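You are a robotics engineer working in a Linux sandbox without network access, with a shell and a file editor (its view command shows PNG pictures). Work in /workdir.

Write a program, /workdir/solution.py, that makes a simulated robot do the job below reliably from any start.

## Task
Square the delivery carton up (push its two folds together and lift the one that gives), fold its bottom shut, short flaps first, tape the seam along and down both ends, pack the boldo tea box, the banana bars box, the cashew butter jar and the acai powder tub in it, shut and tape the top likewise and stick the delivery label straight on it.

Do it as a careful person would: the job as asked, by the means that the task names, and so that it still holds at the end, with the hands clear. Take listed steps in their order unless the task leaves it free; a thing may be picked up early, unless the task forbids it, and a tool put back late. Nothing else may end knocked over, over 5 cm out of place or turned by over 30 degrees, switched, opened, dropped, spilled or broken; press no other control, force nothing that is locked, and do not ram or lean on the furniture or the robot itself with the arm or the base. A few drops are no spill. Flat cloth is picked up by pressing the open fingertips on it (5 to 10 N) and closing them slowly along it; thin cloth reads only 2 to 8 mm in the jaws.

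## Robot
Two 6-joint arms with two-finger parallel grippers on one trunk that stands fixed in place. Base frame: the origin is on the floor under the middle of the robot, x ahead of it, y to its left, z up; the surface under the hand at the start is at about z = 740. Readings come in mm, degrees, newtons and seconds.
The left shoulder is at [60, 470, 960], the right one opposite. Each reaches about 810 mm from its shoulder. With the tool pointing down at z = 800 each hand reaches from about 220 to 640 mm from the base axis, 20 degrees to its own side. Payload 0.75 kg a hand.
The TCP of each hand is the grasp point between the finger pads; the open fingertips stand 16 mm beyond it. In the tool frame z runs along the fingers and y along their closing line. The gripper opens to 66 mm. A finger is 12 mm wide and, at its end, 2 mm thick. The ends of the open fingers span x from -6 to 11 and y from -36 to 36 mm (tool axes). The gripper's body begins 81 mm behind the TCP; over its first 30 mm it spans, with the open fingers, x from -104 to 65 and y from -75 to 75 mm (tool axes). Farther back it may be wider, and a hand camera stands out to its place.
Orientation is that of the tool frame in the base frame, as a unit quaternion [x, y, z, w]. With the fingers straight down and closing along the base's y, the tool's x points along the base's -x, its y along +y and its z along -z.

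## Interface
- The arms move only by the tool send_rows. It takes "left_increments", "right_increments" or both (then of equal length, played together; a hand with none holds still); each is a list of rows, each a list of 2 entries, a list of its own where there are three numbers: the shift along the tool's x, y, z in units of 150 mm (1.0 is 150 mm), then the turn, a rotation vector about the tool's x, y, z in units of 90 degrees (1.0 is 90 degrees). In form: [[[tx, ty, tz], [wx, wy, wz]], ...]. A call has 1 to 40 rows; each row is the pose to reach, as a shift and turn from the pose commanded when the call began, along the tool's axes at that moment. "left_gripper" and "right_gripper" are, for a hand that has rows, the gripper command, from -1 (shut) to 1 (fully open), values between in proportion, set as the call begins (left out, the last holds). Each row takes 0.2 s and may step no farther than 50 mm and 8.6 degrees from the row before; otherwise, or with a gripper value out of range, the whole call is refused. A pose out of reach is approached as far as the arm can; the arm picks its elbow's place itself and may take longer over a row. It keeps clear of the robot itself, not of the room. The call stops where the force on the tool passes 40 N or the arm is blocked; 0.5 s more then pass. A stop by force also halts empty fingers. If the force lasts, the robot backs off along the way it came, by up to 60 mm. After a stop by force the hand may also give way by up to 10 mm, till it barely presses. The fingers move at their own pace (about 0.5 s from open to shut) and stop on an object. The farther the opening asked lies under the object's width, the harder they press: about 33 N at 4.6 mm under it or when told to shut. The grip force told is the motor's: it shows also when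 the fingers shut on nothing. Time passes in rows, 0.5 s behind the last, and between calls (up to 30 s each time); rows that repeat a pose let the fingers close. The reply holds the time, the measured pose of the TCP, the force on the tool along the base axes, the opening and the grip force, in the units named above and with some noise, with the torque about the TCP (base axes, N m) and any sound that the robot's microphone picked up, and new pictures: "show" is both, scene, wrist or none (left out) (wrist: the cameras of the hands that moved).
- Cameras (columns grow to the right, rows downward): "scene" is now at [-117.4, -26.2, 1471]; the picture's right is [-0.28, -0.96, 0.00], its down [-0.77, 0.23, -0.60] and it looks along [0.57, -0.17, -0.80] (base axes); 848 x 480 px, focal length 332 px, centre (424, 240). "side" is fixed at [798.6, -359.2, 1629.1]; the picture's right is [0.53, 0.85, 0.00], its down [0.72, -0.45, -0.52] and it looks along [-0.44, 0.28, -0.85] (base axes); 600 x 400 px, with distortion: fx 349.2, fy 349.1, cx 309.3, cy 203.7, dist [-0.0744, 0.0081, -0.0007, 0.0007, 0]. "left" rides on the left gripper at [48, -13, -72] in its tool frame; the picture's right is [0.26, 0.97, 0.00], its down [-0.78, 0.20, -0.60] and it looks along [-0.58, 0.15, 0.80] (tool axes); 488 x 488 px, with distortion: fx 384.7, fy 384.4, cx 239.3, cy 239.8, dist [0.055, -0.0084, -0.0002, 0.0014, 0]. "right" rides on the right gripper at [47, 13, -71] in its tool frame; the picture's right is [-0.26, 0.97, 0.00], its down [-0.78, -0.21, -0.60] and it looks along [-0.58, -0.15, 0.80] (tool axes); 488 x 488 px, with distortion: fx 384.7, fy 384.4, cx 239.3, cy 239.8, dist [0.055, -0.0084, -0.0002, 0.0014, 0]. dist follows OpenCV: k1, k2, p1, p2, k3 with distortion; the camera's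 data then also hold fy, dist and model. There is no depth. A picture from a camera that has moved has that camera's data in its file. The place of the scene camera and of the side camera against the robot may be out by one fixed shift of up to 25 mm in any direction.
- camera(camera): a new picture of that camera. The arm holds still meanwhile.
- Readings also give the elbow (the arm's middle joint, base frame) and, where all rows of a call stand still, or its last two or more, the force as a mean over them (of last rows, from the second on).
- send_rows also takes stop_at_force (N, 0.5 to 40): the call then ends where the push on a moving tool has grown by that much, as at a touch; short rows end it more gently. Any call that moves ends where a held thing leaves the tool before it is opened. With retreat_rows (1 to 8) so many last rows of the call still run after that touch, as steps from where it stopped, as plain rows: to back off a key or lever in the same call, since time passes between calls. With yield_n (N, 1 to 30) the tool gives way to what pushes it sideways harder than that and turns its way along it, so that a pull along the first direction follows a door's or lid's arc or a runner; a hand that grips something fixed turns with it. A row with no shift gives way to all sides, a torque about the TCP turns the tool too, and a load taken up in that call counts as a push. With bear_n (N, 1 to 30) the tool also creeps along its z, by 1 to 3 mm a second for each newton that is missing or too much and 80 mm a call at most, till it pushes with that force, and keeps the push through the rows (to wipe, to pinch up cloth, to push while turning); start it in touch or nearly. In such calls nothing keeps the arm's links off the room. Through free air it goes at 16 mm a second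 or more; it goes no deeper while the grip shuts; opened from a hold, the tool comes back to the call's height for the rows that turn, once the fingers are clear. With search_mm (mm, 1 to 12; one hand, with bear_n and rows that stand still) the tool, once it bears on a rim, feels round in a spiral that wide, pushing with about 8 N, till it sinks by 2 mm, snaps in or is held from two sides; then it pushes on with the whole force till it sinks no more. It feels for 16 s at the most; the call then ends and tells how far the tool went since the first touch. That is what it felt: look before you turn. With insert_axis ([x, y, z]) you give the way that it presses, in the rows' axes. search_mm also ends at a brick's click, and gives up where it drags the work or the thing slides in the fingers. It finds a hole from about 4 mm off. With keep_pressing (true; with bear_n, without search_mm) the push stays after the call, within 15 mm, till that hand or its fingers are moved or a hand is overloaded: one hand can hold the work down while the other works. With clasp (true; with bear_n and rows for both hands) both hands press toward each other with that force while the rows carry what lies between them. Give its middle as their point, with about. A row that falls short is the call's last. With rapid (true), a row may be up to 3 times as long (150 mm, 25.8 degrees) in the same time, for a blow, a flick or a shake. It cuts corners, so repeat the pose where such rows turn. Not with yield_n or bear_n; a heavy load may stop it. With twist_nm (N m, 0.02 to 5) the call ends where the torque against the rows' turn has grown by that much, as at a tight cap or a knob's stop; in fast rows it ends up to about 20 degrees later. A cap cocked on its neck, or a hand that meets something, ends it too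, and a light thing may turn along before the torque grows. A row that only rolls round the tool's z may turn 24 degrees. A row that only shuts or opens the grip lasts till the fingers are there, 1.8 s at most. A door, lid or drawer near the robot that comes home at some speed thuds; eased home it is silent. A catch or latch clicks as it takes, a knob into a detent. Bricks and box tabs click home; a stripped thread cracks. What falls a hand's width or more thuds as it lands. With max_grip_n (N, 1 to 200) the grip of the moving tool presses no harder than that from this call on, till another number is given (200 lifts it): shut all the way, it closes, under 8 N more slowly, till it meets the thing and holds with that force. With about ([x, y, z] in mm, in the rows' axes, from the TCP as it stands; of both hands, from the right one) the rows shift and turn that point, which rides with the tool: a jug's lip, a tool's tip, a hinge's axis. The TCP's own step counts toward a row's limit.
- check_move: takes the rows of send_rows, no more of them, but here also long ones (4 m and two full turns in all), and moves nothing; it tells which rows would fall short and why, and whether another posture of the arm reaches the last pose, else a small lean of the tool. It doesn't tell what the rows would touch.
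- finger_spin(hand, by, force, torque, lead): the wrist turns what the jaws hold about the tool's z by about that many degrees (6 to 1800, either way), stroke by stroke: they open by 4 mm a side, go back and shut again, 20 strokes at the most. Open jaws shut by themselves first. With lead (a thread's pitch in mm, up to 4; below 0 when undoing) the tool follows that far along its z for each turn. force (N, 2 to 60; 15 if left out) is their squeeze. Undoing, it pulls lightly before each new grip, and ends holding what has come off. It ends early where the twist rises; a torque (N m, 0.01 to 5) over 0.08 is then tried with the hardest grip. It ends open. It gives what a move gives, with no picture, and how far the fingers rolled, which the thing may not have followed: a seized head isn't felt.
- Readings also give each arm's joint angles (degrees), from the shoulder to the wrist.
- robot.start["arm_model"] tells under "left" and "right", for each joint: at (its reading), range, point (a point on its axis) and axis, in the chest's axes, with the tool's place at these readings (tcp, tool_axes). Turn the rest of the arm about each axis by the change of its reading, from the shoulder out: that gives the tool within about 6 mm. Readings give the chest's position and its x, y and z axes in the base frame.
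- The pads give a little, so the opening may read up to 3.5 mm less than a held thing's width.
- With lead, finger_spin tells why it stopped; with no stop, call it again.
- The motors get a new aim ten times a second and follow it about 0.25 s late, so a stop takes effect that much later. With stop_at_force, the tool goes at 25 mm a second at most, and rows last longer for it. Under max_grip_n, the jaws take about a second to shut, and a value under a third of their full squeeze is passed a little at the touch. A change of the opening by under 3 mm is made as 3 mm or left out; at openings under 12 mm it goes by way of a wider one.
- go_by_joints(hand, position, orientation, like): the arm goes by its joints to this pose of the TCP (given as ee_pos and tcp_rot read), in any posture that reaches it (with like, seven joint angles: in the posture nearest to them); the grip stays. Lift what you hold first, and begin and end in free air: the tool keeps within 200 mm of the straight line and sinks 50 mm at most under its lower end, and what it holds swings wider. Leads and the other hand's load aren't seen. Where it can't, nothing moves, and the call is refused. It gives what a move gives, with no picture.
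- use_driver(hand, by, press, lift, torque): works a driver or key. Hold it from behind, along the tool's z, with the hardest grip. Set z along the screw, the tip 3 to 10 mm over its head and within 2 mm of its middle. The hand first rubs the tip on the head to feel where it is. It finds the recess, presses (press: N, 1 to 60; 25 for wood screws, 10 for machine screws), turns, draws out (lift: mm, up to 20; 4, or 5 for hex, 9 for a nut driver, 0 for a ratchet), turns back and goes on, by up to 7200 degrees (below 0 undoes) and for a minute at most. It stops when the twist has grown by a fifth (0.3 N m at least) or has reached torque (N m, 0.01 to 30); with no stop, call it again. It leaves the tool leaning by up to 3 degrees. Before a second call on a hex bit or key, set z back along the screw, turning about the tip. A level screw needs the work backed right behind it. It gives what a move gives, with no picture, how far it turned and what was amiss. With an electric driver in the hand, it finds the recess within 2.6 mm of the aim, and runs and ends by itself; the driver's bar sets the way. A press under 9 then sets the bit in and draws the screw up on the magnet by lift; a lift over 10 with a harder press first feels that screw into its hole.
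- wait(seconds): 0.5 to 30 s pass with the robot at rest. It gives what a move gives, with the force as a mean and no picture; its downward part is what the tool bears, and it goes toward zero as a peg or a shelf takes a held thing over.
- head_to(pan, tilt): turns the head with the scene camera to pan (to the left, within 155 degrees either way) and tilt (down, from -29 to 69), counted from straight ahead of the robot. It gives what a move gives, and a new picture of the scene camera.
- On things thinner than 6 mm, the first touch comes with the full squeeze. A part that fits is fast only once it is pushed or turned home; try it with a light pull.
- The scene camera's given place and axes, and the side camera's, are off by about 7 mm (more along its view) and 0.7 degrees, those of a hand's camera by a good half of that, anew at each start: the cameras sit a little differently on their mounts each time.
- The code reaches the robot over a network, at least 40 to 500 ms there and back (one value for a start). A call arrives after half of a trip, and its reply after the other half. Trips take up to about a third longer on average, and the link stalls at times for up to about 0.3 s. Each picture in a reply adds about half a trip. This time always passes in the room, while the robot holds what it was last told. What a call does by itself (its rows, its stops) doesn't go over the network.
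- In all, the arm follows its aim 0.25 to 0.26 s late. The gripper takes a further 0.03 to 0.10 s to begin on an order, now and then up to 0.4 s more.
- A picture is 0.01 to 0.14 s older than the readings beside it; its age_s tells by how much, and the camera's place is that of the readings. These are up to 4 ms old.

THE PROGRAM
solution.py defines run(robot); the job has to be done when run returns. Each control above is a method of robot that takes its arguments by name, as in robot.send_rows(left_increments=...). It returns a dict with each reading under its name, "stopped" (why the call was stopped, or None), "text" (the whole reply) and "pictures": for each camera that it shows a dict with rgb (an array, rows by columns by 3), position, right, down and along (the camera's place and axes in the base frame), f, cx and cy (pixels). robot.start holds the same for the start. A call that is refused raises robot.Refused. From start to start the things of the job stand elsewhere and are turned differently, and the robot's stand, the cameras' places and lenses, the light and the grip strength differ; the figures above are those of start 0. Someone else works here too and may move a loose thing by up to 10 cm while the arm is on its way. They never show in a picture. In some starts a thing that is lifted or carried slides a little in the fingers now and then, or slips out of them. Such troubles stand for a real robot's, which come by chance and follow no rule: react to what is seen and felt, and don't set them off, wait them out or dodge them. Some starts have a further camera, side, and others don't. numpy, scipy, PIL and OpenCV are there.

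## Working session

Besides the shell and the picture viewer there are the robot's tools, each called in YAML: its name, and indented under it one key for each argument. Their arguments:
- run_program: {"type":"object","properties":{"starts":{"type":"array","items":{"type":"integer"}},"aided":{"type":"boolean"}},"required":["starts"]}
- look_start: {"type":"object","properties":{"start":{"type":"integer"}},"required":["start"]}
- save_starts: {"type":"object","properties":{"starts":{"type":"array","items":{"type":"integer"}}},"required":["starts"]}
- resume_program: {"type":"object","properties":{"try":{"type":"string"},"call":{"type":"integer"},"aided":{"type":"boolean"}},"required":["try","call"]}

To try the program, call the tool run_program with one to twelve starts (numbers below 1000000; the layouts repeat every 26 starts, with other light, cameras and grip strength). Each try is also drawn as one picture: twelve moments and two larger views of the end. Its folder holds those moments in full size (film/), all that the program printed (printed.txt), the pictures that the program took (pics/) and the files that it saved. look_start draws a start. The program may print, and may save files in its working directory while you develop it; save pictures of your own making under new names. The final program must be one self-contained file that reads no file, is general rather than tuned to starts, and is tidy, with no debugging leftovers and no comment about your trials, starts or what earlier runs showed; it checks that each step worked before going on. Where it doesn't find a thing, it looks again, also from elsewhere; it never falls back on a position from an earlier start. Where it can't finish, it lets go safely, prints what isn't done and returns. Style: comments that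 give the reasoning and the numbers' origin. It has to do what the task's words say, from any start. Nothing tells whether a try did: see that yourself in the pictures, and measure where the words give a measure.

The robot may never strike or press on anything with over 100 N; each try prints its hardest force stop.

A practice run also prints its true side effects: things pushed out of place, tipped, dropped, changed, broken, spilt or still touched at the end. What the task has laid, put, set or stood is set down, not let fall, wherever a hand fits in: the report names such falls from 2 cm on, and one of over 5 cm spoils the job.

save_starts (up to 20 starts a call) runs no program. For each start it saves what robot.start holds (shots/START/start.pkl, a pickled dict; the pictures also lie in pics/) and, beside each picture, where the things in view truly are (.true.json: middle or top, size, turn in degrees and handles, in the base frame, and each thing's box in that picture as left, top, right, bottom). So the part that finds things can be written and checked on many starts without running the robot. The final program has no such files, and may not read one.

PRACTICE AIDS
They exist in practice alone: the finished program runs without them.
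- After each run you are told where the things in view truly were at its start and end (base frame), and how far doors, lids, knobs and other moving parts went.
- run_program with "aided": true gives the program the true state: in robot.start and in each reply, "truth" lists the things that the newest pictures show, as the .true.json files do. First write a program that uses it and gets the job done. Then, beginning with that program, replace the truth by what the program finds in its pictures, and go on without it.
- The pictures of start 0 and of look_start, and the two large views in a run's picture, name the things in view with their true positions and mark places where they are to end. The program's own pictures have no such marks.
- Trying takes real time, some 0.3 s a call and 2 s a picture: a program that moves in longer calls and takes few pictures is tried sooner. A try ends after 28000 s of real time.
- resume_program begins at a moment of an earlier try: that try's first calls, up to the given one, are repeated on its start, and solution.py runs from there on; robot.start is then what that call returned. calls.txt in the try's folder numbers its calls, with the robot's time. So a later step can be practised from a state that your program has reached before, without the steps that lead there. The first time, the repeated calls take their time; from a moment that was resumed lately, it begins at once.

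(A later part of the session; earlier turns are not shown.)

```bash
cd /workdir && cat src/60_job.py
```

```text
# ------------------------------------------------------------------- the job
# Where the carton stands (y, and the seam's yaw), from the arms' lengths: for
# folding and taping both hands reach it there, for packing the right one reaches
# down into it. It stands as near as x = 430, or as the table's edge allows.
FOLDING, PACKING, TURNED = (-135, -27), (-280, -27), (-220, 35)
NEAREST = 430.0
GENTLE = 24.0  # N of grip that hold the goods and leave a light box whole


class Job(Bench):
    def __init__(self, robot):
        super().__init__(robot)
        self.carton = Thing("carton", lying_carton, (-145, -35), (0,))
        self.gun = Thing("tape gun", gun_shape)
        self.feeder = Thing("label feeder", feeder_shape)
        self.leaflet = Thing("leaflet", leaflet_shape, (-45, 45))
        self.berths = {Good("boldo tea box", (100, 50, 60), "green"): Berth(20, 20, 13, 8, 16, -46, 16),
                       Good("banana bars box", (100, 45, 42), "yellow"): Berth(16, 20, 9, 12, 12, 36, 16),
                       Good("cashew butter jar", (54, 54, 66), "brown", 25): Berth(17, 0, 22, 0, 0, -4, -37),
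                       Good("acai powder tub", (52, 52, 75), "purple", 24.4): Berth(22, 0, 22, 0, 0, -4, 37)}
        self.loose_goods = list(self.berths)

    # -- getting ready
    def survey(self):
        """Calibrate, and find everything."""
        views = self.calibrate()
        self.find_table(views[0])
        things = [self.carton, self.leaflet, self.gun, self.feeder, *self.loose_goods]
        for thing in things:
            thing.state = vec(0, 0, TABLE + GUN_HALF * (thing is self.gun), 0, *[FLAT] * len(thing.loose))
            if self.search(thing, views[0]):
                self.things.append(thing)
        self.find(*things)
        self.refit(self.carton, views, rise=8)
        self.refit(self.carton, views, rise=8)
        self.top = self.carton.state[2]
        for thing in things[1:]:
            thing.state[2] += self.top - TABLE
            self.refit(thing, views, rise=2)

    def station(self, y, yaw, z=None):
        """A state for the standing carton, with a corner at most 10 mm over the table's edge."""
        corners = np.array([rot_z(yaw) @ vec(-END, side * SIDE, 0) for side in (-1, 1)])
        x = next((x for x in np.arange(NEAREST, 520, 5) if self.inside_table(corners + (x, y, 0)).min() > -10), 520)
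        return vec(x, y, self.carton.state[2] if z is None else z, yaw)

    # -- moving goods about
    def shift(self, good, hand, spots, suits):
        """Set a good down at the first of some spots that is free and suits; tells whether there is one."""
        opening, depth = good.opening, min(28, good.size[2] - 18)
        others = self.obstacles((good, "table"))
        spots = np.c_[spots, np.full(len(spots), good.state[2])]
        spots = spots[(self.inside_table(spots) > 45) & (gaps_to(spots + 8 * Z, others) > good.size[1] / 2 + 28)]

        def put_ways(grasp):
            held_at = atan2(grasp[1][1, 2], grasp[1][0, 2])
            for spot, yaw in itertools.product(spots, (0, -25, 25)):
                state = np.r_[spot, bearing(hand, spot) + yaw - held_at]
                spheres = filling(good.at(state))
                if self.inside_table(spheres).min() > 27 and gap_between(spheres, others) > 25 and suits(state):
                    yield put_legs(compose((spot, rot_z(state[3])), grasp), depth + 25)

        for lean in (45, 30, 58, 15):
            try:
                pick = self.choose(hand, pick_ways(good, hand, lean, depth), good, opening, (good,))
                ways = itertools.islice(put_ways(pick.legs["down"].poses[0]), 60)
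                put = self.choose(hand, ways, None, opening, (good,), least=8)
            except Trouble:
                continue
            self.take(pick, good.size[1] - 2, GENTLE, 0.1)
            self.set_down(put)
            self.find(good)
            return True
        return False

    def bring(self, good, hand, to, can_take):
        """One hand sets a good down where the other can take it."""
        spots = cells_round((420, 0), (200, 160), 20)
        return self.shift(good, hand, spots[np.argsort(np.linalg.norm(spots - SHOULDER[to][:2], axis=1))],
                          lambda state: good.allows(state, can_take))

    def make_room(self, *swept, but=None):
        """Set the goods aside that stand within some spheres."""
        spheres = np.vstack(swept)
        spheres = spheres[spheres[:, 2] - spheres[:, 3] < self.top + 110]

        def aside(good, hand):
            side = np.sign(SHOULDER[hand][1])
            spots = cells_round((420, 280 if hand == "left" else -800), (200, 260), 20)
            spots = spots[gaps_to(np.c_[spots, np.full(len(spots), self.top + 30)], self.gun.parts) > 110]
            return self.shift(good, hand, spots[np.argsort(np.linalg.norm(spots - (420, 480 * side), axis=1))],
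                              lambda state: gap_between(spheres, good.at(state)) > 30
                              and (hand == "left" or good.allows(state, lambda: self.packing_pick(good, 10))))

        def across(good, hand):
            return self.bring(good, hand, "left", lambda: self.choose(
                "left", pick_ways(good, "left", 45, 24), good, WIDE, (good,), least=8))
        for _ in range(8):
            goods = [good for good in self.loose_goods
                     if good is not but and len(spheres) and gap_between(spheres, good.parts) < 14]
            if not goods:
                return
            self.park(*HANDS)
            goods.sort(key=lambda good: -good.state[1])
            if not any(move(good, hand) for move, hand in ((aside, "left"), (aside, "right"), (across, "right")) for good in goods):
                break
        raise Trouble("the goods leave no room to work")

    def plan(self, hand, ways, thing=None, opening=None, skip=(), **limits):
        """Choose a way, if need be one from which goods have to be set aside first."""
        ways = list(ways)
        try:
            return self.choose(hand, ways, thing, opening, skip, **limits)
        except Trouble:
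            return self.choose(hand, ways, thing, opening, (*skip, *self.loose_goods), **limits)

    # -- squaring up
    def squaring_ways(self, least=3):
        """Both hands' ways to open the carton where it lies, and the room that this and standing it up take."""
        carton, skip = self.carton, (self.carton, "table", *HANDS)
        if abs(carton.state[3] + 90) > 19:
            raise Trouble("the carton lies askew")
        left = self.plan("left", flat_left_ways(), carton, 0, skip, least=least)
        right = self.plan("right", flat_right_ways(), carton, 50, skip, least=least)
        _, _, swept = self.tip_up_way(np.r_[carton.state[:4], 90], least)
        return left, right, np.vstack([self.swept(left), self.swept(right), swept])

    def drag(self):
        """Pull the flat carton toward a place where both hands reach its folds."""
        carton, start = self.carton, self.carton.state
        fixed = self.obstacles((carton, "table", *self.loose_goods))
        room = min(10, gap_between(filling(carton.parts), fixed) - 3)
        for y, yaw, ahead in options((-160, -135, -190, -110, -215, -85), (-90, -83, -97, -76, -104), (0, -20, 20, -35)):
            x = max(NEAREST + 10, NEAREST + 105 - self.inside_table(vec(NEAREST, y - 40))) + ahead
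            goal = vec(x, y, start[2], yaw, FLAT)
            there = gap_between(filling(carton.at(goal)), fixed) > 10 and carton.allows(goal, lambda: self.squaring_ways(9))
            if not there:
                continue
            pulls = {x: pulled(start, goal, x) for x in range(-75, 230, 15)}
            for x in sorted(pulls, key=lambda x: abs(pulls[x][-1][3] - goal[3])):
                swept = np.vstack([filling(carton.at(state)) for state in pulls[x][1:]])
                way = possible(self.plan, "right", pull_ways(pulls[x], x), None, 0, (carton, "table"))
                if way and gap_between(swept, fixed) > room:
                    self.make_room(swept, self.swept(way), there[2])
                    self.travel(way)
                    self.confirm(carton)
                    self.do("slide away", way)
                    carton.state = pulls[x][-1]
                    self.park("right")
                    return self.follow(carton, 60)
        raise Trouble("there is no place to square the carton up")

    def confirm(self, thing):
        """Make sure that no one has moved a thing since it was last seen."""
        before = thing.state.copy()
        if not self.refit(thing, self.look("scene")) or norm(thing.state[:2] - before[:2]) > 6:
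            raise Trouble(f"the {thing.name} has been moved")

    def fingertip(self, hand):
        """Where the end of a hand's lower finger is."""
        p, R = self.pose(hand)
        return p + TIP * R[:, 2] - (self.opening(hand) / 2 + 1) * np.sign(R[2, 1]) * R[:, 1]

    def span(self):
        return norm(self.fingertip("left") - self.fingertip("right"))

    def meet_fold(self, right, height):
        """Bring the right fingertip to the fold; the soft joints miss alike each time, so a second go makes up for it."""
        for _ in range(4):
            self.do("level meet", right)
            low = height - self.fingertip("right")[2]
            if abs(low) < 1.3:
                return
            right.offset = right.offset + 0.8 * low * Z

    def break_open(self, left, right):
        """Push the folds together and begin to lift the right one; tells whether it gave."""
        self.do("squeeze", left, right)
        before = self.span()
        for push in ("start", "harder", "hardest"):
            if self.span() < LONG + SHORT - 12:
                break
            self.do(push, left, right)
            if 3 < before - self.span() < 18:  # at 24 degrees the folds are 8 mm nearer
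                return True
        return False

    def square(self):
        """Open the flat carton; then take its walls past square so that they stay."""
        carton = self.carton
        for _ in range(5):
            if not possible(self.squaring_ways):
                self.drag()
        left, right, swept = self.squaring_ways()
        self.make_room(swept)
        self.reach(left, right)
        self.do("touch", left, right)
        table = self.fingertip("right")[2]
        right.offset = (table - self.top + 1) * Z
        self.do("meet", left)
        self.meet_fold(right, table + 9)  # the crease's height; 4 mm lower the finger slides under
        if not self.break_open(left, right):
            self.do("meet over", left, right)
            raise Trouble("the flat carton does not open")
        self.do("rise stand", left, right)
        self.do("hold", right)
        self.do("away", left)
        carton.state[4], carton.loose = 85, (6,)
        self.park("left")
        self.follow(carton, 16)
        right.offset = (table - self.top - 1.5) * Z
        self.do("past", right)
        self.call("wait", seconds=10)  # the creases set in about that time
        self.do("back ease away", right)
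        carton.state[4] = 87
        self.follow(carton, 16)
        if abs(carton.state[4] - 90) > 14:
            raise Trouble("the carton does not stay square")

    def tip_up_way(self, state, least=0):
        goal = self.station(*FOLDING, self.top + FLAP + HIGH)
        path = tip_up_path(state, goal)
        way = self.plan("right", tip_up_ways(path, state[4]), None, 40, (self.carton, "left"), least=least)
        return goal, way, np.vstack([self.swept(way), *(filling(placed(carton_parts((0,) * 4, 0, 90), pose)) for pose in path)])

    def stand_up(self):
        """Stand the carton bottom up where it is to be folded."""
        carton = self.carton
        goal, way, swept = self.tip_up_way(carton.state)
        self.make_room(swept)
        self.travel(way)
        self.confirm(carton)
        self.pinch(way)
        self.do("carry down", way)
        self.grip(right=40)
        self.do("away", way)
        carton.shape, carton.yaws, carton.loose = standing_carton, (-100, 80), (5, 5, 5, 5, 0)
        carton.state = np.r_[goal, np.zeros(5)]
        self.follow(carton, 32)

    def pinch(self, way):
        self.do("pinch", way)
        self.grip(rows=4, **{way.hand: 0})
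        if not 1 < self.opening(way.hand) < 9:
            raise Trouble("the fingers missed the flap")

    def steer(self, y, yaw, depth=40):
        """Slide the open carton to a station."""
        carton, goal = self.carton, self.station(y, yaw)
        for _ in range(3):
            off = goal - carton.state[:4]
            if norm(off[:2]) < 18 and abs(off[3]) < 6:
                return
            states = np.linspace(carton.state, np.r_[goal, carton.state[4:]], 5)
            way = self.plan("right", steer_ways([(state[:3], rot_z(state[3])) for state in states], depth), None, 36, (carton,))
            self.make_room(self.swept(way), *(filling(carton.at(state)) for state in states))
            self.travel(way)
            self.confirm(carton)
            self.pinch(way)
            self.do("slide", way)
            self.grip(right=36)
            self.do("away", way)
            carton.state = states[-1]
            self.follow(carton, 40)

    # -- shutting an end
    def see_flaps(self, *expected):
        self.carton.state[4:8] = expected
        self.follow(self.carton, 20)

    def shut(self):
        """Fold the upper end's flaps in, the short ones first. They spring half open again, but stay in order."""
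        carton = self.carton
        self.steer(*FOLDING, 40 if self.loose_goods else 64)
        near = self.plan("left", fold_near_ways(), carton, 36, (NEAR, "right"))
        far = self.plan("right", fold_far_ways(), carton, 44, (FAR, NEAR, "left"), least=-3)
        self.make_room(self.swept(near), self.swept(far))
        self.reach(near, far)
        self.do("near", near, far)
        self.settle(*HANDS)
        self.do("tip lean flat", near, far)
        self.do("away", far)
        self.see_flaps(54, 0, 94, 0)
        hold = self.choose("right", hold_shorts_ways(), carton, WIDE, (FAR, NEAR), least=-3)
        self.move(dict(right=hold.poses("over")), 25, dict(right=WIDE))
        self.settle("right")
        self.do("press hold", hold)
        self.do("away", near)
        self.see_flaps(90, 0, 90, 0)
        pinch = self.choose("left", break_left_ways(), carton, 30, (carton,))
        self.travel(pinch)
        self.pinch(pinch)
        self.do("turn back", pinch)
        self.grip(left=30)
        self.do("away", pinch)
        self.see_flaps(90, 34, 90, 0)
        left = self.choose("left", fold_left_ways(), carton, WIDE, (carton,))
        self.travel(left)
        self.do("down near", left)
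        self.do("away", hold)
        self.see_flaps(90, 90, 90, 0)
        right = self.choose("right", fold_right_ways(), carton, 36, (carton,))
        self.travel(right)
        self.do("near", right)
        self.settle("right")
        self.do("tip lean flat", left, right)
        self.call("wait", seconds=4)
        self.do("away", left, right)
        self.see_flaps(85, 50, 85, 50)

    # -- taping
    def take_gun(self):
        self.take(self.choose("right", gun_pick_ways(), self.gun, 45, (self.gun, "table")), 20, 200, GUN_KG)
        self.held["right"] = self.gun, inverse(GUN_GRASP)

    def tape(self):
        """Hold the long flaps down and run one strip from the far wall over the seam down the near wall."""
        carton = self.carton
        hold = self.plan("left", hold_shut_ways(), carton, WIDE, (carton, "right"))
        self.park("right")
        self.reach(hold)
        self.do("near press", hold)
        if self.miss("left")[2] > 8:
            raise Trouble("the flaps do not shut")
        self.see_flaps(90, 90, 90, 90)
        self.find(self.gun)
        self.take_gun()
        self.travel(self.choose("right", [tape_legs(inverse(GUN_GRASP))], carton, None, (carton, "left"), least=-10))
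        gun = Way("right", tape_legs(self.check_grip("right", vec(3, 1, 3, 1, 4, 1))), carton)
        self.do("behind", gun)
        self.settle("right")
        self.heard = []
        self.do("stick climb mount begin", gun)
        self.do("away", hold)  # from here on the roller keeps the flaps down
        self.park("left")
        self.do("run dip", gun)
        down = self.choose("left", hold_down_ways(), carton, WIDE, (carton,))
        self.travel(down)
        self.do("press", down)
        self.do("dismount lean descend", gun)
        for cut in range(5):
            if "snap" not in self.heard:
                self.do(f"cut{cut}", gun)
        self.do("away", gun)
        self.do("away", down)
        self.park("left")
        self.put_back("right", 45)
        self.follow(carton)

    # -- packing
    def turn_over(self):
        """Clasp the carton between both hands and turn it onto its bottom."""
        carton = self.carton
        skip = (carton, *HANDS)
        for y, yaw, sense in options((0, -40, 40, -80, 80), (0, 15, -15, 30), (1, -1)):
            goal = self.station(TURNED[0] + y, TURNED[1] + yaw, self.top + BOARD + HIGH)
            path = turn_over_path(carton, goal, sense)
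            swept = np.vstack([filling(placed(carton_parts((90,) * 4, 0, 90), pose)) for _, pose in path])
            try:
                if gap_between(swept, self.obstacles((carton, "table", *self.loose_goods))) > 10:
                    ways = [self.plan(hand, clasp_ways(path, hand), None, WIDE, skip) for hand in HANDS]
                    break
            except Trouble:
                pass
        else:
            raise Trouble("the hands have no room to turn the carton over")
        self.make_room(swept, *map(self.swept, ways))
        self.travel(*ways)
        self.confirm(carton)
        self.settle(*HANDS)
        self.do("meet", *ways)
        left, right = (way.poses("turn") for way in ways)
        for first, last, pace in ((0, 1, 8), (1, 2, 8), (2, 4, 25), (4, 6, 25), (6, 9, 25), (9, 10, 25), (10, 11, 6)):
            clasp = 14 * unit(right[last - 1][0] - left[last - 1][0])
            self.move(dict(left=left[first:last], right=right[first:last]), pace, push=dict(left=clasp, right=-clasp))
        self.do("away", *ways)
        carton.state = np.r_[goal, 0, 0, 0, 0, 90]
        self.park(*HANDS)
        self.follow(carton, 40)

    def packing_pick(self, good, least=4):
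        berth = self.berths[good]
        return self.choose("right", pick_ways(good, "right", berth.lean, berth.depth, berth.ahead, (-90,)),
                           good, good.opening, (good, "left"), least=least)

    def pack(self, good):
        """The right hand lowers a good into the carton; the left one first brings it within its reach."""
        carton, berth = self.carton, self.berths[good]
        self.steer(*PACKING)

        def fetch():
            return self.bring(good, "left", "right", lambda: self.packing_pick(good, 10))
        if not possible(self.packing_pick, good):
            self.park("right")
            if not fetch():
                way = self.plan("left", pick_ways(good, "left", 45, 24), good, good.opening, (good,))
                self.make_room(self.swept(way), but=good)
                fetch()
        self.take(self.packing_pick(good), good.size[1] - 2, GENTLE, 0.1)
        end = compose(berth_pose(good, berth), tip_at(vec(berth.ahead, 0, good.size[2] - berth.depth), leaning(X, berth.lean, -90)))
        legs = dict(over=leg(shifted(end, 198 * Z)), near=leg(shifted(end, 80 * Z), pace=25), down=leg(end, pace=12),
                    up=leg(shifted(end, 50 * Z), pace=15), away=leg(shifted(end, 170 * Z), pace=35))
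        way = self.choose("right", [legs], carton, None, (carton,))
        self.reach(way)
        self.do("near", way)
        self.settle("right")
        self.do("down", way)
        self.let_go("right", good.size[1] + 10)
        self.things.remove(good)
        self.loose_goods.remove(good)
        self.do("up away", way)
        self.follow(carton)

    # -- the label
    def label(self):
        """The left hand lays the label on; the right one holds it while the left peels its fingers off, and rubs it."""
        carton = self.carton
        pick = self.choose("left", label_pick_ways(), self.feeder, 24, (self.feeder,))
        self.reach(pick)
        self.do("down", pick)
        self.grip(left=0)
        self.do("up", pick)
        pinch = pick.legs["down"].poses[0]
        hanging = [block(LABEL_AT - 28 * Z, (100, 76, 56))]
        self.held["left"] = Thing("label", lambda: hanging), inverse(pinch)
        lay = self.choose("left", [label_lay_legs(pinch[1], 0)], carton, None, (carton,))
        self.reach(lay)
        self.do("lay", lay)
        del self.held["left"]
        rub = self.choose("right", label_rub_ways(), carton, 46, (carton, "left"))
        self.travel(rub)
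        self.do("press", rub)
        self.grip(left=14)
        self.do("peel away", lay)
        self.park("left")
        self.do("rub away", rub)
        self.park("right")

    def recover(self):
        """Get the hands free and clear, and see afresh where everything is."""
        self.withdraw()
        for hand, (thing, _) in list(self.held.items()):
            self.put_back(hand, 45 if thing is self.gun else WIDE)
        self.find(*self.things)

    def stages(self):
        packing = [(f"pack the {good.name}", lambda good=good: self.pack(good)) for good in self.berths]
        return [("find the things", self.survey), ("square the carton up", self.square), ("stand it bottom up", self.stand_up),
                ("shut the bottom", self.shut), ("tape the bottom", self.tape), ("turn the carton over", self.turn_over),
                *packing, ("shut the top", self.shut), ("tape the top", self.tape), ("stick the label on", self.label)]


def run(robot):
    job = Job(robot)
    stages, troubles = job.stages(), []
    while stages and len(troubles) < 3:
        try:
            if troubles:
                job.recover()
            stages[0][1]()
            stages, troubles = stages[1:], []
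        except Trouble as why:
            troubles.append(why)
    if stages:
        possible(job.recover)
        print(f"Gave up, as {troubles[-1]}. Not done: " + "; ".join(name for name, _ in stages) + ".")
```

```bash
cd /workdir && cat src/25_room.py src/20_rig.py
```

```text
# ------------------------------------------------------------- keeping clear
def hand_spheres():
    """Spheres that fill the hand as the scene camera shows it: x, y, z, radius, and the finger's side."""
    spheres = []
    for side, z in itertools.product((-1, 1), np.arange(14, -78, -9)):
        wide, thick = min(5 + 0.31 * (TIP - z), 27), min(2 + 0.41 * (TIP - z), 27)
        r = min(thick / 2, 7)
        spheres += [(x * (wide - r), side * (thick - r), z, r, side) for x in (-1, 0, 1)]
    spheres += [(x, y, -88, 13, 0) for x in (-15, 15) for y in np.linspace(-66, 66, 9)]  # the rail
    spheres += [(-15, 0, -122, 34, 0), (-55, 0, -125, 18, 0), (-90, 0, -118, 28, 0)]     # motor and bracket
    spheres += [(52, y, -84, 15, 0) for y in (-12, 12)] + [(0, 0, -160, 35, 0)]          # camera and wrist
    return np.array(spheres)


HAND_SPHERES = hand_spheres()
# The robot's own stand, as pictures and check_move bound it: a slab and the arms' feet.
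STAND = [block((0, 0, 806), (360, 1220, 72)), *(drum((*at[:2], 875), 85, 70) for at in SHOULDER.values())]
ROOMY = 20.0  # a gap that covers the errors of sight and of the soft joints in fast moves


def arm_spheres(hand, q, opening):
    (p, R), _, points = chain(hand, q)
    links = np.vstack([np.linspace(points[3], points[2], 9), np.linspace(points[2], points[1], 6)[1:-1]])
    return np.vstack([np.c_[p + (HAND_SPHERES[:, :3] + HAND_SPHERES[:, 4:] * Y * opening / 2) @ R.T, HAND_SPHERES[:, 3]],
                      np.c_[links, np.full(len(links), 38.0)]])


def gap_of_spheres(a, b):
    return (cdist(a[:, :3], b[:, :3]) - a[:, 3:] - b[:, 3]).min()


def rows_between(hand, a, b):
    """Joint angles, a row each, along the straight line in joint space from a to b."""
    poses = [forward(hand, a + (b - a) * t) for t in np.linspace(0, 1, 7)]
    rows = max(np.abs(b - a).max() / ROW_JOINT, *(
        6 * max(norm(v[0] - u[0]) / ROW_MM, norm(turn_of(u[1].T @ v[1])) / ROW_DEG) for u, v in zip(poses, poses[1:])))
    return list(np.linspace(a, b, int(rows) + 2)[1:])


def options(*lists):
    """Every choice of one from each list, those from the lists' heads first."""
    picks = sorted(itertools.product(*(range(len(one)) for one in lists)), key=sum)
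    return [[one[k] for one, k in zip(lists, pick)] for pick in picks]


Leg = namedtuple("Leg", "poses pace push")
Stand = namedtuple("Stand", "hand start opening", defaults=(None,))  # a posture to travel to


def leg(*poses, pace=10, push=(0, 0, 0)):
    """Poses to pass at so many mm a row, with a push of so many N; friction takes 4 tenths of that."""
    return Leg(poses, pace, vec(*push))


class Way:
    """A hand's legs by name. Given in a thing's frame, they follow it when it is seen elsewhere."""

    def __init__(self, hand, legs, thing=None, opening=None, bend=1):
        self.hand, self.legs, self.thing, self.opening, self.bend = hand, legs, thing, opening, bend
        self.offset = np.zeros(3)  # what a touch has shown the thing to be off by

    @property
    def frame(self):
        return shifted(self.thing.pose if self.thing else (np.zeros(3), np.eye(3)), self.offset)

    def poses(self, *names):
        frame = self.frame
        return [compose(frame, pose) for name in names or self.legs for pose in self.legs[name].poses]

    @property
    def start(self):
        q = posture(self.hand, self.poses()[0], self.bend)
        if q is None:
            raise Trouble(f"the work has moved out of the {self.hand} hand's reach")
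        return q


class Thing:
    """Something on the table. Its state: its place, its yaw, and the angles that its shape takes.

    yaws: the range that its yaw is sought in; loose: by how much each of the angles may be off.
    """

    def __init__(self, name, shape, yaws=(-180, 180), loose=()):
        self.name, self.shape, self.yaws, self.loose, self.state = name, shape, yaws, loose, None

    def at(self, state):
        return placed(self.shape(*state[4:]), (state[:3], rot_z(state[3])))

    @property
    def parts(self):
        return self.at(self.state)

    @property
    def pose(self):
        return self.state[:3].copy(), rot_z(self.state[3])

    def allows(self, state, planning):
        """What some planning would give with the thing in another state; None if it would fail."""
        before, self.state = self.state, state
        plan, self.state = possible(planning), before
        return plan


class Room(Rig):
    """The robot among the things that it knows of."""

    def __init__(self, robot):
        super().__init__(robot)
        self.top = TABLE  # the table's height as the calibrated cameras and arms have it
        self.things = []
        self.held = {}    # by hand, the thing that it carries and that thing's pose in the tool frame
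        self.dice = np.random.default_rng(0)

    def obstacles(self, skip=()):
        """All parts round the arms but the things, and the parts with the tags, that are to be skipped."""
        parts = [block((700, 0, self.top - 50), (1800, 3000, 100), tag="table"), *STAND]
        parts += [part for thing in self.things if thing not in skip for part in thing.parts]
        return [part for part in parts if part.tag not in skip]

    def load(self, hand):
        thing, grip = self.held[hand]
        return placed(thing.shape(), grip)

    def body(self, hand, opening=None):
        """A function that gives the spheres of an arm and its load in a posture."""
        opening = self.opening(hand) if opening is None else opening
        load = filling(self.load(hand)) if hand in self.held else np.zeros((0, 4))

        def spheres(q):
            p, R = forward(hand, q)
            return np.vstack([arm_spheres(hand, q, opening), np.c_[p + load[:, :3] @ R.T, load[:, 3]]])
        return spheres

    def gauge(self, hand, opening=None, skip=()):
        """A function that tells a posture's gap to the things and the other arm."""
        parts, body = self.obstacles(skip), self.body(hand, opening)
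        others = [self.body(other)(self.arms[other].q) for other in HANDS if other not in (hand, *skip)]

        def gap(q):
            spheres = body(q)
            return min([gap_between(spheres, parts)] + [gap_of_spheres(spheres, other) for other in others])
        return gap

    def track(self, way):
        return np.array(self.tracks({way.hand: way.poses()}, 25, {way.hand: way.start})[way.hand])

    def swept(self, way):
        return np.vstack(list(map(self.body(way.hand, way.opening), self.track(way))))

    def judge(self, way, gap):
        """The least gap along a way, and how awkward its postures are."""
        try:
            track = self.track(way)
        except Trouble:
            return -np.inf, 0
        straight = max(0, 30 - np.abs(track[:, 4]).min()) + max(0, 55 - track[:, 2].min())
        twisted = max(0, np.abs(track[:, [3, 5]]).max() - 155)
        far = np.abs(track[0] - self.arms[way.hand].q).max()
        return min(map(gap, track)), 0.3 * (straight + twisted) + 0.02 * far

    def choose(self, hand, ways, thing=None, opening=None, skip=(), least=3.0, enough=12.0):
        """Of several sets of legs that would do, the Way with most room; the earlier, the better liked."""
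        best, best_score, gauge, good = None, -np.inf, self.gauge(hand, opening, skip), 0
        for rank, legs in enumerate(ways):
            if best_score > enough - 0.3 * rank or good >= 8:
                break
            for bend in (1, -1):
                way = Way(hand, legs, thing, opening, bend)
                if all(posture(hand, pose, bend) is not None for pose in way.poses()):
                    gap, awkward = self.judge(way, gauge)
                    score = min(gap, enough) - awkward - 0.3 * rank
                    good += gap >= least
                    if gap >= least and score > best_score:
                        best, best_score = way, score
        if best is None:
            raise Trouble(f"the {hand} hand has no room or reach for its next move")
        return best

    def route(self, hand, goal, opening):
        """Rows to a posture: the shortest chain of free joint moves by way of poses above and behind both ends."""
        ends = [self.arms[hand].q, goal]
        gap = self.gauge(hand, max(opening, self.opening(hand)))
        tight = [(forward(hand, q)[0], gap(q)) for q in ends]

        def free(q):
            # An end may lie close to things; the gap has to grow from there.
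            p = forward(hand, q)[0]
            return gap(q) >= min(ROOMY, *(g - 2 + 0.12 * norm(p - at) for at, g in tight))

        def passable(a, b):
            steps = 2 + int(np.abs(b - a) @ vec(11, 11, 8, 3, 4, 2) / 25)  # mm a degree, each joint
            return all(map(free, self.dice.permutation(np.linspace(a, b, steps))))

        nodes = list(ends)
        for q, back, up in itertools.product(ends, (0, 50, 130), (0, 50, 130, 250)):
            p, R = forward(hand, q)
            nodes.append(posture(hand, (p - back * R[:, 2] + up * Z, R), q[4]) if back or up else None)
        for t in self.dice.random(80):
            q = ends[0] + (goal - ends[0]) * t + self.dice.normal(vec(0, -15, -10, 0, 0, 0), 20)
            nodes.append(np.clip(q, LOWEST + 10, HIGHEST - 10))
        if ends[0][4] * goal[4] < 0:
            nodes += [np.r_[q[:4], bend, q[5]] for q in nodes[-40:] for bend in (-BENT - 2, BENT + 2)]
        nodes = np.array(ends + [q for q in nodes[2:] if q is not None and abs(q[4]) >= BENT and free(q)])
        scaled = nodes * vec(2, 2, 1.7, 1, 1, 1)
        cost, passed = cdist(scaled, scaled) + 5, set()
        # The wrist goes over to its other side only by a short step of that joint alone.
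        rest = np.delete(nodes, 4, 1)
        cost[(np.outer(nodes[:, 4], nodes[:, 4]) < 0) & (cdist(rest, rest) > 0)] = np.inf
        cost[(np.outer(nodes[:, 4], nodes[:, 4]) < -(BENT + 3) ** 2)] = np.inf
        for _ in range(300):
            length, before = dijkstra(cost, indices=1, return_predecessors=True)
            if np.isinf(length[0]):
                break
            path = [0]
            while path[-1] != 1:
                path.append(before[path[-1]])
            for a, b in zip(path, path[1:]):
                if (a, b) not in passed and not passable(nodes[a], nodes[b]):
                    cost[a, b] = cost[b, a] = np.inf
                    break
                passed.add((a, b))
            else:
                rows = [q for a, b in zip(path, path[1:]) for q in rows_between(hand, nodes[a], nodes[b])]
                return [q for q in rows if abs(q[4]) >= BENT]
        raise Trouble(f"the {hand} arm finds no free way")

    def travel(self, *ways):
        """Take the hands through free air to where their ways begin, together where they keep apart."""
        tracks = {way.hand: self.route(way.hand, way.start, way.opening or 0) for way in ways}
        grip = {way.hand: way.opening for way in ways if way.opening is not None}
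        rows = max(3, *map(len, tracks.values()))
        tracks = {hand: track + track[-1:] * (rows - len(track)) for hand, track in tracks.items()}
        over = [hand for hand, track in tracks.items() if track[-1][4] * self.arms[hand].q[4] < 0]
        if len(ways) == 2:
            bodies = [map(self.body(hand, WIDE), track) for hand, track in tracks.items()]
            if over or min(map(gap_of_spheres, *bodies)) < ROOMY:
                for way in ways:
                    self.travel(way)
                return
        for hand in over:
            row = next(k for k, q in enumerate(tracks[hand]) if q[4] * self.arms[hand].q[4] < 0)
            self.play({hand: tracks[hand][:row] or [self.arms[hand].q]}, grip)
            tracks[hand] = tracks[hand][row:]
            self.swing(hand, tracks[hand][0])
        self.play(tracks, grip)

    def do(self, names, *ways):
        """Go along the named legs, one after the other, the hands in step."""
        for name in names.split():
            poses = {way.hand: way.poses(name) or [self.arms[way.hand].aim] for way in ways}
            count = max(map(len, poses.values()))
            self.move({hand: some + some[-1:] * (count - len(some)) for hand, some in poses.items()},
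                      min(way.legs[name].pace for way in ways),
                      push={way.hand: way.frame[1] @ way.legs[name].push for way in ways})

    def park(self, *hands):
        """Raise arms over their own shoulders' line, where they hide nothing and are in no one's way."""
        stands = [Stand(hand, np.r_[0, -25, 95, self.arms[hand].q[3:]]) for hand in hands]
        stands = [stand for stand in stands if np.abs(stand.start - self.arms[stand.hand].q).max() > 5]
        if stands:
            self.travel(*stands)


# -------------------------------------------------------------------- motion
# How the soft joints miss their aim, fitted to aimed and read joint angles:
# degrees per N m of weight, and the lag by friction, which grows with the
# weight at the shoulder.
SAG = vec(0, 0.16, 0.08, 0.65, 0.27, 0)
LAG = vec(0.14, 0.14, 0.42, 0.25, 0.28, 0.2)
LAG_PER_NM = vec(0, 0.095, 0, 0, 0, 0)
GIVE = vec(0.45, 0.13, 0.13, 0.4, 0.6, 0)  # degrees per N m, from pressing on a table
ROW_MM, ROW_DEG, ROW_JOINT = 45.0, 7.6, 14.0  # a row's limits, less room for that correction
WIDE = 66.0


def split_rows(start, rows):
    """Rows, each a pose for every hand, with more put in where a step is too long."""
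    split = [start]
    for row in rows:
        legs = list(zip(split[-1], row))
        parts = 1 + int(max(max(norm(b[0] - a[0]) / 49.5, norm(turn_of(a[1].T @ b[1])) / 8.4) for a, b in legs))
        split += [[between(a, b, (k + 1) / parts) for a, b in legs] for k in range(parts)]
    return split[1:]


class Arm:
    """One arm's aim, and the command that brings the soft joints there."""

    def __init__(self, hand):
        self.hand = hand
        self.zero = np.zeros(6)  # true joint angles less their readings
        self.way = np.zeros(6)   # which way each joint last moved
        self.trim = np.zeros(6)  # what settling has added to the aim
        self.load = 0.0          # kg in the hand
        self.push = np.zeros(3)  # N that the tool is to press with
        self.q = None            # the joint angles aimed at
        self.sent = None         # the pose that the robot holds as commanded

    @property
    def aim(self):
        return forward(self.hand, self.q)

    def command(self, q):
        self.way = np.clip(self.way + (q - self.q) / 0.2, -1, 1)
        self.trim = self.trim * np.exp(-np.abs(q - self.q).max() / 60)  # it holds for one posture only
        self.q = q
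        torques = weight_torques(self.hand, q, self.load)
        lag = (LAG + LAG_PER_NM * np.abs(torques)) * self.way
        (p, _), axes, points = chain(self.hand, q)
        press = GIVE * (np.cross(p - points, self.push) * axes).sum(1) / 1000
        return q + self.trim - self.zero - SAG * torques + lag + press


class Rig:
    """The robot, moved by true poses in the base frame."""

    def __init__(self, robot):
        self.robot = robot
        self.now = robot.start
        self.arms = {hand: Arm(hand) for hand in HANDS}
        self.heard = []

    def call(self, name, **arguments):
        reply = getattr(self.robot, name)(**arguments)
        if "time_s" in reply:
            self.now = reply
        for line in re.findall(r"heard: (.*)", reply["text"]):
            self.heard += re.findall(r"\w+", line)
        return reply

    def read_joints(self, hand):
        return np.delete(vec(*self.now[hand + "_joint angles"]), 2)

    def read_pose(self, hand):
        return vec(*self.now[hand + "_ee_pos"]), Rotation.from_quat(self.now[hand + "_tcp_rot"]).as_matrix()

    def joints(self, hand):
        return self.read_joints(hand) + self.arms[hand].zero

    def pose(self, hand):
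        """Where the TCP truly is. The read pose is finer than the rounded joint angles."""
        (p, R), (p0, R0) = forward(hand, self.joints(hand)), forward(hand, self.read_joints(hand))
        read = self.read_pose(hand)
        return read[0] + p - p0, R @ R0.T @ read[1]

    def miss(self, hand):
        return self.pose(hand)[0] - self.arms[hand].aim[0]

    def opening(self, hand):
        return self.now[hand + "_opening"]

    def swing(self, hand, q):
        """Go to a posture by the robot's own joint move, which also crosses a straight wrist."""
        arm = self.arms[hand]
        if arm.q is None:
            arm.q = self.joints(hand)
        before = arm.q, arm.way, arm.trim
        arm.trim, arm.push = np.zeros(6), np.zeros(3)
        command = arm.command(q)
        p, R = forward(hand, command)
        try:
            reply = self.call("go_by_joints", hand=hand, position=p.tolist(),
                              orientation=Rotation.from_matrix(R).as_quat().tolist(),
                              like=np.insert(command, 2, 0).tolist())
        except self.robot.Refused as why:
            arm.q, arm.way, arm.trim = before
            raise Trouble(f"the {hand} arm refuses a joint move: {why}")
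        arm.sent = p, R
        if reply["stopped"]:
            self.lose_track(reply["stopped"])

    def lose_track(self, why):
        """After a stop the robot takes the measured poses as the commanded ones."""
        for hand, arm in self.arms.items():
            arm.q, arm.sent, arm.trim = self.joints(hand), self.read_pose(hand), np.zeros(6)
        raise Trouble(f"a move was stopped: {why}")

    def play(self, tracks, grip=None, push=None, **options):
        """Send tracks of joint angles, a row each. By hand: grip, openings in mm; push, forces in N."""
        for hand in tracks:
            self.arms[hand].push = (push or {}).get(hand, np.zeros(3))
        rows = [[forward(hand, self.arms[hand].command(q)) for hand, q in zip(tracks, step)]
                for step in zip(*tracks.values())]
        for _ in range(len(rows) // 20 + 8):
            rows = split_rows([self.arms[hand].sent for hand in tracks], rows)
            arguments = {key: value for key, value in options.items() if key != "show" or len(rows) <= 40}
            for hand, poses in zip(tracks, zip(*rows[:40])):
                p0, R0 = self.arms[hand].sent
                arguments[hand + "_increments"] = [
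                    [(R0.T @ (p - p0) / 150).tolist(), (turn_of(R0.T @ R) / 90).tolist()] for p, R in poses]
                if grip and hand in grip:
                    arguments[hand + "_gripper"] = float(2 * grip[hand] / WIDE - 1)
            try:
                reply, done = self.call("send_rows", **arguments), 40
            except self.robot.Refused as why:
                for hand in tracks:
                    self.arms[hand].q = self.joints(hand)
                raise Trouble(f"a move was refused: {why}")
            for hand, pose in zip(tracks, rows[:40][-1]):
                self.arms[hand].sent = self.read_pose(hand) if reply["stopped"] else pose
            # A board that touches both open fingers counts as held, and the call ends when it leaves one.
            loss = re.search(r"row (\d+) \((\w+) hand\): the held thing left", reply["stopped"] or "")
            if loss and not self.arms[loss[2]].load:
                done = max(0, int(loss[1]) - 2)
            elif reply["stopped"] or "out of reach" in reply["text"]:
                self.lose_track(reply["stopped"] or "a row fell short")
            rows = rows[done:]
            if not rows:
                return reply
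        self.lose_track("something keeps catching in the fingers")

    def tracks(self, ways, pace=ROW_MM, start=None):
        """Joint angles along straight lines through each hand's poses, the hands in step."""
        q = {hand: (start or {}).get(hand, self.arms[hand].q) for hand in ways}
        tracks = {hand: [] for hand in ways}
        for leg in range(len(next(iter(ways.values())))):
            ends = {hand: (forward(hand, q[hand]), ways[hand][leg]) for hand in ways}
            rows = max(max(norm(b[0] - a[0]) / pace, norm(turn_of(a[1].T @ b[1])) / ROW_DEG)
                       for a, b in ends.values())
            step = 1 / max(1, np.ceil(rows - 1e-6))
            done = 0.0
            while done < 1 - 1e-6:
                # Near a straight wrist the forearm spins fast, so the row is cut down.
                for share in (1, 0.5, 0.25, 0.12):
                    t = min(1.0, done + step * share)
                    new = {hand: posture(hand, between(*ends[hand], t), q[hand][4]) for hand in ways}
                    if all(new[hand] is not None and np.abs(new[hand] - q[hand]).max() < ROW_JOINT
                           for hand in ways):
                        break
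                else:
                    raise Trouble("out of reach: " + ", ".join(
                        f"{hand} {ends[hand][1][0].round()} from {q[hand].round()}" for hand in ways))
                q, done = new, t
                for hand in ways:
                    tracks[hand].append(q[hand])
        return tracks

    def move(self, ways, pace=ROW_MM, grip=None, push=None):
        """Move each hand through its list of poses; pace is in mm a row."""
        return self.play(self.tracks(ways, pace), grip, push)

    def grip(self, rows=3, force=200, **openings):
        """Set openings. The rows give a late gripper time: 0.5 s to begin and 0.5 s to shut."""
        return self.play({hand: [self.arms[hand].q] * rows for hand in openings}, openings, max_grip_n=force)

    def settle(self, *hands, within=1.5):
        """Correct what the joints still miss their aim by. Only for a hand in free air."""
        for _ in range(2):
            off = [hand for hand in hands if norm(self.miss(hand)) > within]
            if not off:
                return
            for hand in off:
                arm = self.arms[hand]
                error = np.clip(arm.q - self.joints(hand), -1.5, 1.5)
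                error[np.abs(error) < 0.12] = 0
                arm.trim = arm.trim + error
                arm.way = np.where(error != 0, np.sign(error), arm.way)
            self.play({hand: [self.arms[hand].q] for hand in off})
```

```bash
cd /workdir && cat src/35_fit.py; sed -n 1,75p src/30_sight.py; grep -n "^def \|^[A-Z_, ]* = \|^class " src/10_geom.py
```

```text
# ------------------------------------------------- finding shapes in pictures
def edge_marks(parts, eye, step):
    """Marks on the edges that face an eye: each one's part, and its place and direction in that part's axes."""
    marks = []
    for index, part in enumerate(parts):
        e, half = (eye - part.middle) @ part.axes, part.half
        if part.round:
            a = np.linspace(0, 360, max(12, int(6.3 * half[0] / step)), endpoint=False)
            out = np.c_[cos(a), sin(a), 0 * a]
            for end in (-1, 1):
                keep = out[(out @ e > half[0]) | (end * e[2] > half[2])]
                marks.append((index, keep * half[0] + end * half[2] * Z, keep @ rot_z(90)))
                side = rot_z(atan2(e[1], e[0]) + end * acos(half[0] / norm(e[:2]))) @ X * half[0]
                marks.append((index, side + np.outer(spread(half[2], step), Z), Z))
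            continue
        for a, sb, sc in itertools.product(range(3), (-1, 1), (-1, 1)):
            b, c = (a + 1) % 3, (a + 2) % 3
            faces = int(sb * e[b] > half[b]) + int(sc * e[c] > half[c])
            # On a board the inner edge lies too near the outline to be told from it.
            if half[a] > 3 and (faces == 1 or faces == 2 and min(half[b], half[c]) > 3):
                along = spread(half[a], step)
                at = np.empty((len(along), 3))
                at[:, a], at[:, b], at[:, c] = along, sb * half[b], sc * half[c]
                marks.append((index, at, np.eye(3)[a]))
    return (np.concatenate([np.full(len(at), index) for index, at, _ in marks]), np.vstack([m[1] for m in marks]),
            np.vstack([np.broadcast_to(way, at.shape) for _, at, way in marks]))


def spread(half, step):
    count = max(1, int(2 * half / step))
    return (2 * np.arange(count) + 1 - count) * half / count


def trace(parts, index, at):
    middle, axes, _ = stacked(parts)
    return middle[index] + np.einsum("nij,nj->ni", axes[index], at)


def normals(view, points, ahead):
    way = view.project(ahead) - view.project(points)
    return way[..., ::-1] * (1, -1) / (np.linalg.norm(way, axis=-1, keepdims=True) + 1e-9)


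def seen_marks(view, parts, others, step):
    index, at, way = edge_marks(parts, view.eye, step)
    points = trace(parts, index, at)
    seen = view.shows(points, parts + others)
    return index[seen], at[seen], points[seen], normals(view, points, trace(parts, index, at + way))[seen]


def match(views, parts, others, step, shifts=np.zeros((1, 3))):
    """From 0 to about 0.8, how well the edges of a shape that show agree with views, at each of some shifts."""
    score, count = np.zeros(len(shifts)), 6
    for view in views:
        _, _, points, n = seen_marks(view, parts, others, step)
        wanted = np.c_[n[:, 0] ** 2 - n[:, 1] ** 2, 2 * n[:, 0] * n[:, 1]]
        score += (look_up(view.grain, view.project(points + shifts[:, None])) * wanted).sum((1, 2))
        count += len(points)
    return score / count


def paint(view, parts, shifts=np.zeros((1, 3))):
    """How much of a shape has its colours in a view, at each of some shifts; what an arm hides counts half."""
    scores = []
    for part in parts:
        if part.colour:
            spots = np.array([(0.75 * cos(a), 0.75 * sin(a), 1) for a in range(20, 360, 45)])
            points = part.middle + (spots * part.half * (1 if part.round else (1.15, 1.15, 1))) @ part.axes.T
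            points = points + shifts[:, None]
            scores.append(np.where(view.shows(points), view.likeness(points, part.colour), 0.3).mean(1))
    return np.mean(scores, 0) if scores else np.full(len(shifts), 0.3)


def snap(view, pixels, n, reach):
    """How far along each normal the best edge within reach (pixels) lies, and how plain it is."""
    t = np.linspace(-1.3, 1.3, 41)
    at = np.float32(pixels[:, None] + (n * reach[:, None])[:, None] * t[:, None])
    slope = np.linalg.norm(np.gradient(cv2.remap(view.contrast, at, None, cv2.INTER_CUBIC), axis=1), axis=2)
    slope = slope / (reach * (t[1] - t[0]))[:, None]
    peaks = np.pad((slope[:, 1:-1] >= slope[:, :-2]) & (slope[:, 1:-1] > slope[:, 2:]), ((0, 0), (1, 1)))
    plain = peaks * slope / (slope + 6)
    best = (plain * np.exp(-1.2 * t * t)).argmax(1)
    return t[best] * reach, plain[np.arange(len(best)), best]


def fit(shape, state, doubt, views, others, step, reaches=(9, 6, 4)):
    """The state, within its doubt, at which a shape's edges lie on those in the views."""
    steps = np.diag(doubt)[np.flatnonzero(doubt)]
    x = np.zeros(len(steps))
    for reach in reaches:
        parts = shape(state + x @ steps)
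        nudged = [shape(state + x @ steps + 0.01 * one) for one in steps]
        rows = []
        for view in views:
            index, at, points, n = seen_marks(view, parts, others, step)
            if len(points):
                pixels, mm = view.project(points), (points - view.eye) @ view.axes[:, 2] / view.focal[0]
                off, plain = snap(view, pixels, n, reach / mm)
                slopes = [((view.project(trace(moved, index, at)) - pixels) * n).sum(1) * mm * 100 for moved in nudged]
                rows.append(np.column_stack([off * mm, plain, *slopes]))
        if not rows:
            break
        rows = np.vstack(rows)
        off, plain, J, dx = rows[:, 0], rows[:, 1], rows[:, 2:], np.zeros(len(x))
        for scale in (reach, reach / 2, reach / 3, reach / 3):
            weights = plain / (1 + ((off - J @ dx) / scale) ** 2) ** 2 / 6
            dx = np.linalg.solve(J.T * weights @ J + np.eye(len(x)), J.T @ (weights * off) - x)
        x = x + dx
    return state + x @ steps


def sweep(shape, state, view, others, step, cells, yaws):
    """The few likeliest of the states with these places (x, y) and yaws, best first."""
    tried = []
    for yaw in yaws:
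        parts = shape(np.r_[0, 0, state[2], yaw, state[4:]])
        colour = paint(view, parts, cells @ np.eye(2, 3))
        left = np.argsort(-colour)[:300 if np.ptp(colour) else None]
        for _ in range(6):  # what shows of the edges is much the same within 150 mm
            if len(left) and colour[left[0]] > 0.5 * colour.max():
                home = cells[left[0]]
                near = np.abs(cells[left] - home).max(1) < 150 + 50 * (len(left) > 300)
                group, left = left[near], left[~near]
                there = placed(parts, (np.r_[home, 0], np.eye(3)))
                score = 0.5 * colour[group] + match([view], there, others, step, (cells[group] - home) @ np.eye(2, 3))
                tried.append((score.max(), np.r_[cells[group[score.argmax()]], state[2], yaw, state[4:]]))
    best = []
    for _, state in sorted(tried, key=lambda one: -one[0]):
        if len(best) < 4 and all(np.abs(state - other).max() > 20 for other in best):
            best.append(state)
    return best


def cells_round(middle, half, step):
    return np.stack(np.meshgrid(*(m + spread(h, step) for m, h in zip(middle, np.broadcast_to(half, 2)))), -1).reshape(-1, 2)


# --------------------------------------------------------------- calibration
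# What is unknown at a start, with its likely size: for each arm the six joints'
# zeros, and for each camera its shift and turn along its own axes.
DOUBT = {"left": vec(1, 1, 1, 2, 2, 2, 3, 3, 6, 0.5, 0.5, 0.5), "scene": vec(*[1] * 6, 15, 15, 18, 0.7, 0.7, 0.7)}
DOUBT["right"] = DOUBT["left"]
# Postures that look at the table's far middle, picked from many so that the zeros come out surest.
TOUR = {"left": [(27, 29, 66, 64, 66, 26), (27, 19, 73, 32, 87, 3), (56, 45, 61, -38, 47, 7),
                 (74, 50, 60, -83, 70, -112), (93, -25, 146, -54, 73, 28), (92, -35, 150, -106, 51, -97),
                 (3, -40, 140, -97, -64, -139), (5, 0, 148, -79, -76, 147), (74, 42, 65, 104, -61, 47),
                 (77, 43, 67, 132, -65, -125)],
        "right": [(-29, -25, 141, 59, 86, -41), (-40, -23, 146, 72, 97, -21), (35, 18, 77, 41, 46, 93),
                  (55, 47, 58, -52, 93, 10), (64, 36, 63, -59, 74, -77), (100, -17, 133, -93, 76, -80),
                  (93, -17, 156, -60, 83, 47), (-18, 10, 113, -121, -83, 133), (83, -43, 157, 72, -53, 70),
                  (60, 42, 63, 140, -67, -79)]}

# The tones of things less the table's, measured in pictures under many lights.
COLOURS = {"white": (0, -0.03, 0), "card": (-0.35, 0.52, 0.07), "green": (-0.5, -0.06, 0.4),
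           "yellow": (-0.25, 0.85, 0.2), "brown": (-1, 1.03, -0.04), "purple": (-0.48, -0.18, -0.5),
           "orange": (-0.45, 1.1, 0.2), "black": (-1.7, -0.08, -0.02), "print": (-0.63, 0.71, 0.04)}


class View:
    """A picture and its camera, whose given place is corrected by the calibration."""

    def __init__(self, name, picture, joints, openings=None):
        self.name, self.rgb, self.joints, self.openings = name, picture["rgb"], joints, openings
        axes = np.column_stack([picture[axis] for axis in ("right", "down", "along")])
        self.given = vec(*picture["position"]), Rotation.from_matrix(axes).as_matrix()
        self.eye, self.axes = self.given
        self.focal = vec(picture["f"], picture.get("fy", picture["f"]))
        self.centre = vec(picture["cx"], picture["cy"]) - 0.5  # counted from the first pixel's middle
        self.dist = vec(*picture.get("dist", np.zeros(5)))
        self.arms = np.full(self.rgb.shape[:2], np.inf, np.float32)  # how far off an arm is, where one shows
        self.white = np.zeros(3)

    def correct(self, errors):
        zero, shift, tilt = np.split(errors[self.name], (6, 9))
        self.eye, self.axes = self.given[0] + self.given[1] @ shift, self.given[1] @ turn(tilt)
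        if self.name in HANDS:
            q = self.joints[self.name]
            (p0, R0), (p, R) = forward(self.name, q), forward(self.name, q + zero)
            self.eye, self.axes = p + R @ R0.T @ (self.eye - p0), R @ R0.T @ self.axes
        return self

    def project(self, points):
        d = (points - self.eye) @ self.axes
        x, y = np.moveaxis(np.clip(d[..., :2] / np.maximum(d[..., 2:], 1), -1.6, 1.6), -1, 0)
        k1, k2, p1, p2, k3 = self.dist
        r = x * x + y * y
        s = 1 + r * (k1 + r * (k2 + r * k3)) + 2 * (p1 * y + p2 * x)
        return np.stack([x * s + p2 * r, y * s + p1 * r], -1) * self.focal + self.centre

    def rays(self, pixels):
        xy = cv2.undistortPoints(((pixels - self.centre) / self.focal)[:, None], np.eye(3), self.dist)[:, 0]
        rays = np.c_[xy, np.ones(len(xy))] @ self.axes.T
        return rays / np.linalg.norm(rays, axis=1, keepdims=True)

    def cover(self, spheres):
        """Mark what an arm hides."""
        middles, radii = spheres[:, :3], spheres[:, 3]
        depth = (middles - self.eye) @ self.axes[:, 2]
        far = np.linalg.norm(middles - self.eye, axis=1)
        for k in np.argsort(-far):
            if depth[k] > 0.45 * far[k]:
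                size = (1.15 * radii[k] + 2) * self.focal[0] * far[k] / depth[k] ** 2
                cv2.circle(self.arms, self.project(middles[k]).astype(int).tolist(), int(size + 2), far[k], -1)

    def shows(self, points, parts=()):
        """Which points are in the picture, and neither behind an arm nor behind one of the parts."""
        seen = look_up(self.arms, self.project(points)) > np.linalg.norm(points - self.eye, axis=-1) + 15
        if parts:
            middle, axes, half = stacked(parts)
            half[[part.round for part in parts], :2] *= 0.7  # the box inside a cylinder
            start = (self.eye - middle[:, None]) @ axes
            ray = (points - self.eye) @ axes + 1e-9
14:X, Y, Z = np.eye(3)
15:TABLE = 740.0  # about the height of its top, as given
16:HANDS = ("left", "right")
19:class Trouble(Exception):
23:def possible(action, *arguments, **more):
31:def vec(*v):
35:def norm(v):
39:def unit(v):
43:def sin(a):
47:def cos(a):
51:def atan2(y, x):
55:def acos(c):
59:def wrap(a, period=360):
63:def rot_x(a):
68:def rot_y(a):
73:def rot_z(a):
78:def turn(v):
83:def turn_of(R):
88:def tool(z, y):
95:def leaning(toward, lean, roll=0):
103:def tip_at(p, R):
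108:def shifted(pose, by):
112:def compose(a, b):
117:def inverse(pose):
121:def between(a, b, t):
129:def block(middle, size, colour=None, axes=np.eye(3), tag=None):
133:def drum(middle, radius, height, colour=None):
137:def placed(parts, pose):
141:def stacked(parts):
146:def gaps_to(points, parts):
156:def filling(parts):
169:def gap_between(spheres, parts):
176:SHOULDER = {"left": vec(60, 470, 960), "right": vec(60, -470, 960)}
177:SENSE = {"left": vec(-1, 1, 1, -1, 1, -1), "right": np.ones(6)}
178:ELBOW, FOREARM, HAND = vec(60, 0, 300), 300.0, 199.7
179:LOWEST = vec(-175, -104, 2, -175, -105, -175) + 3
180:HIGHEST = vec(175, 70, 178, 175, 126, 175) - 3
181:BENT = 8.0       # rows fall short where the wrist is straighter than this
182:STRETCH = 580.0  # shoulder to wrist at most; nearer the straight arm's 606, friction reads as 40 N
183:TIP = 16.0       # the fingertips' stand beyond the TCP
186:def chain(hand, q):
202:def forward(hand, q):
206:def posture(hand, pose, bend=1):
218:    M = (rot_z(waist) @ rot_y(lift + elbow - 90)).T @ R @ rot_y(-90)
225:def weight_torques(hand, q, load):
```

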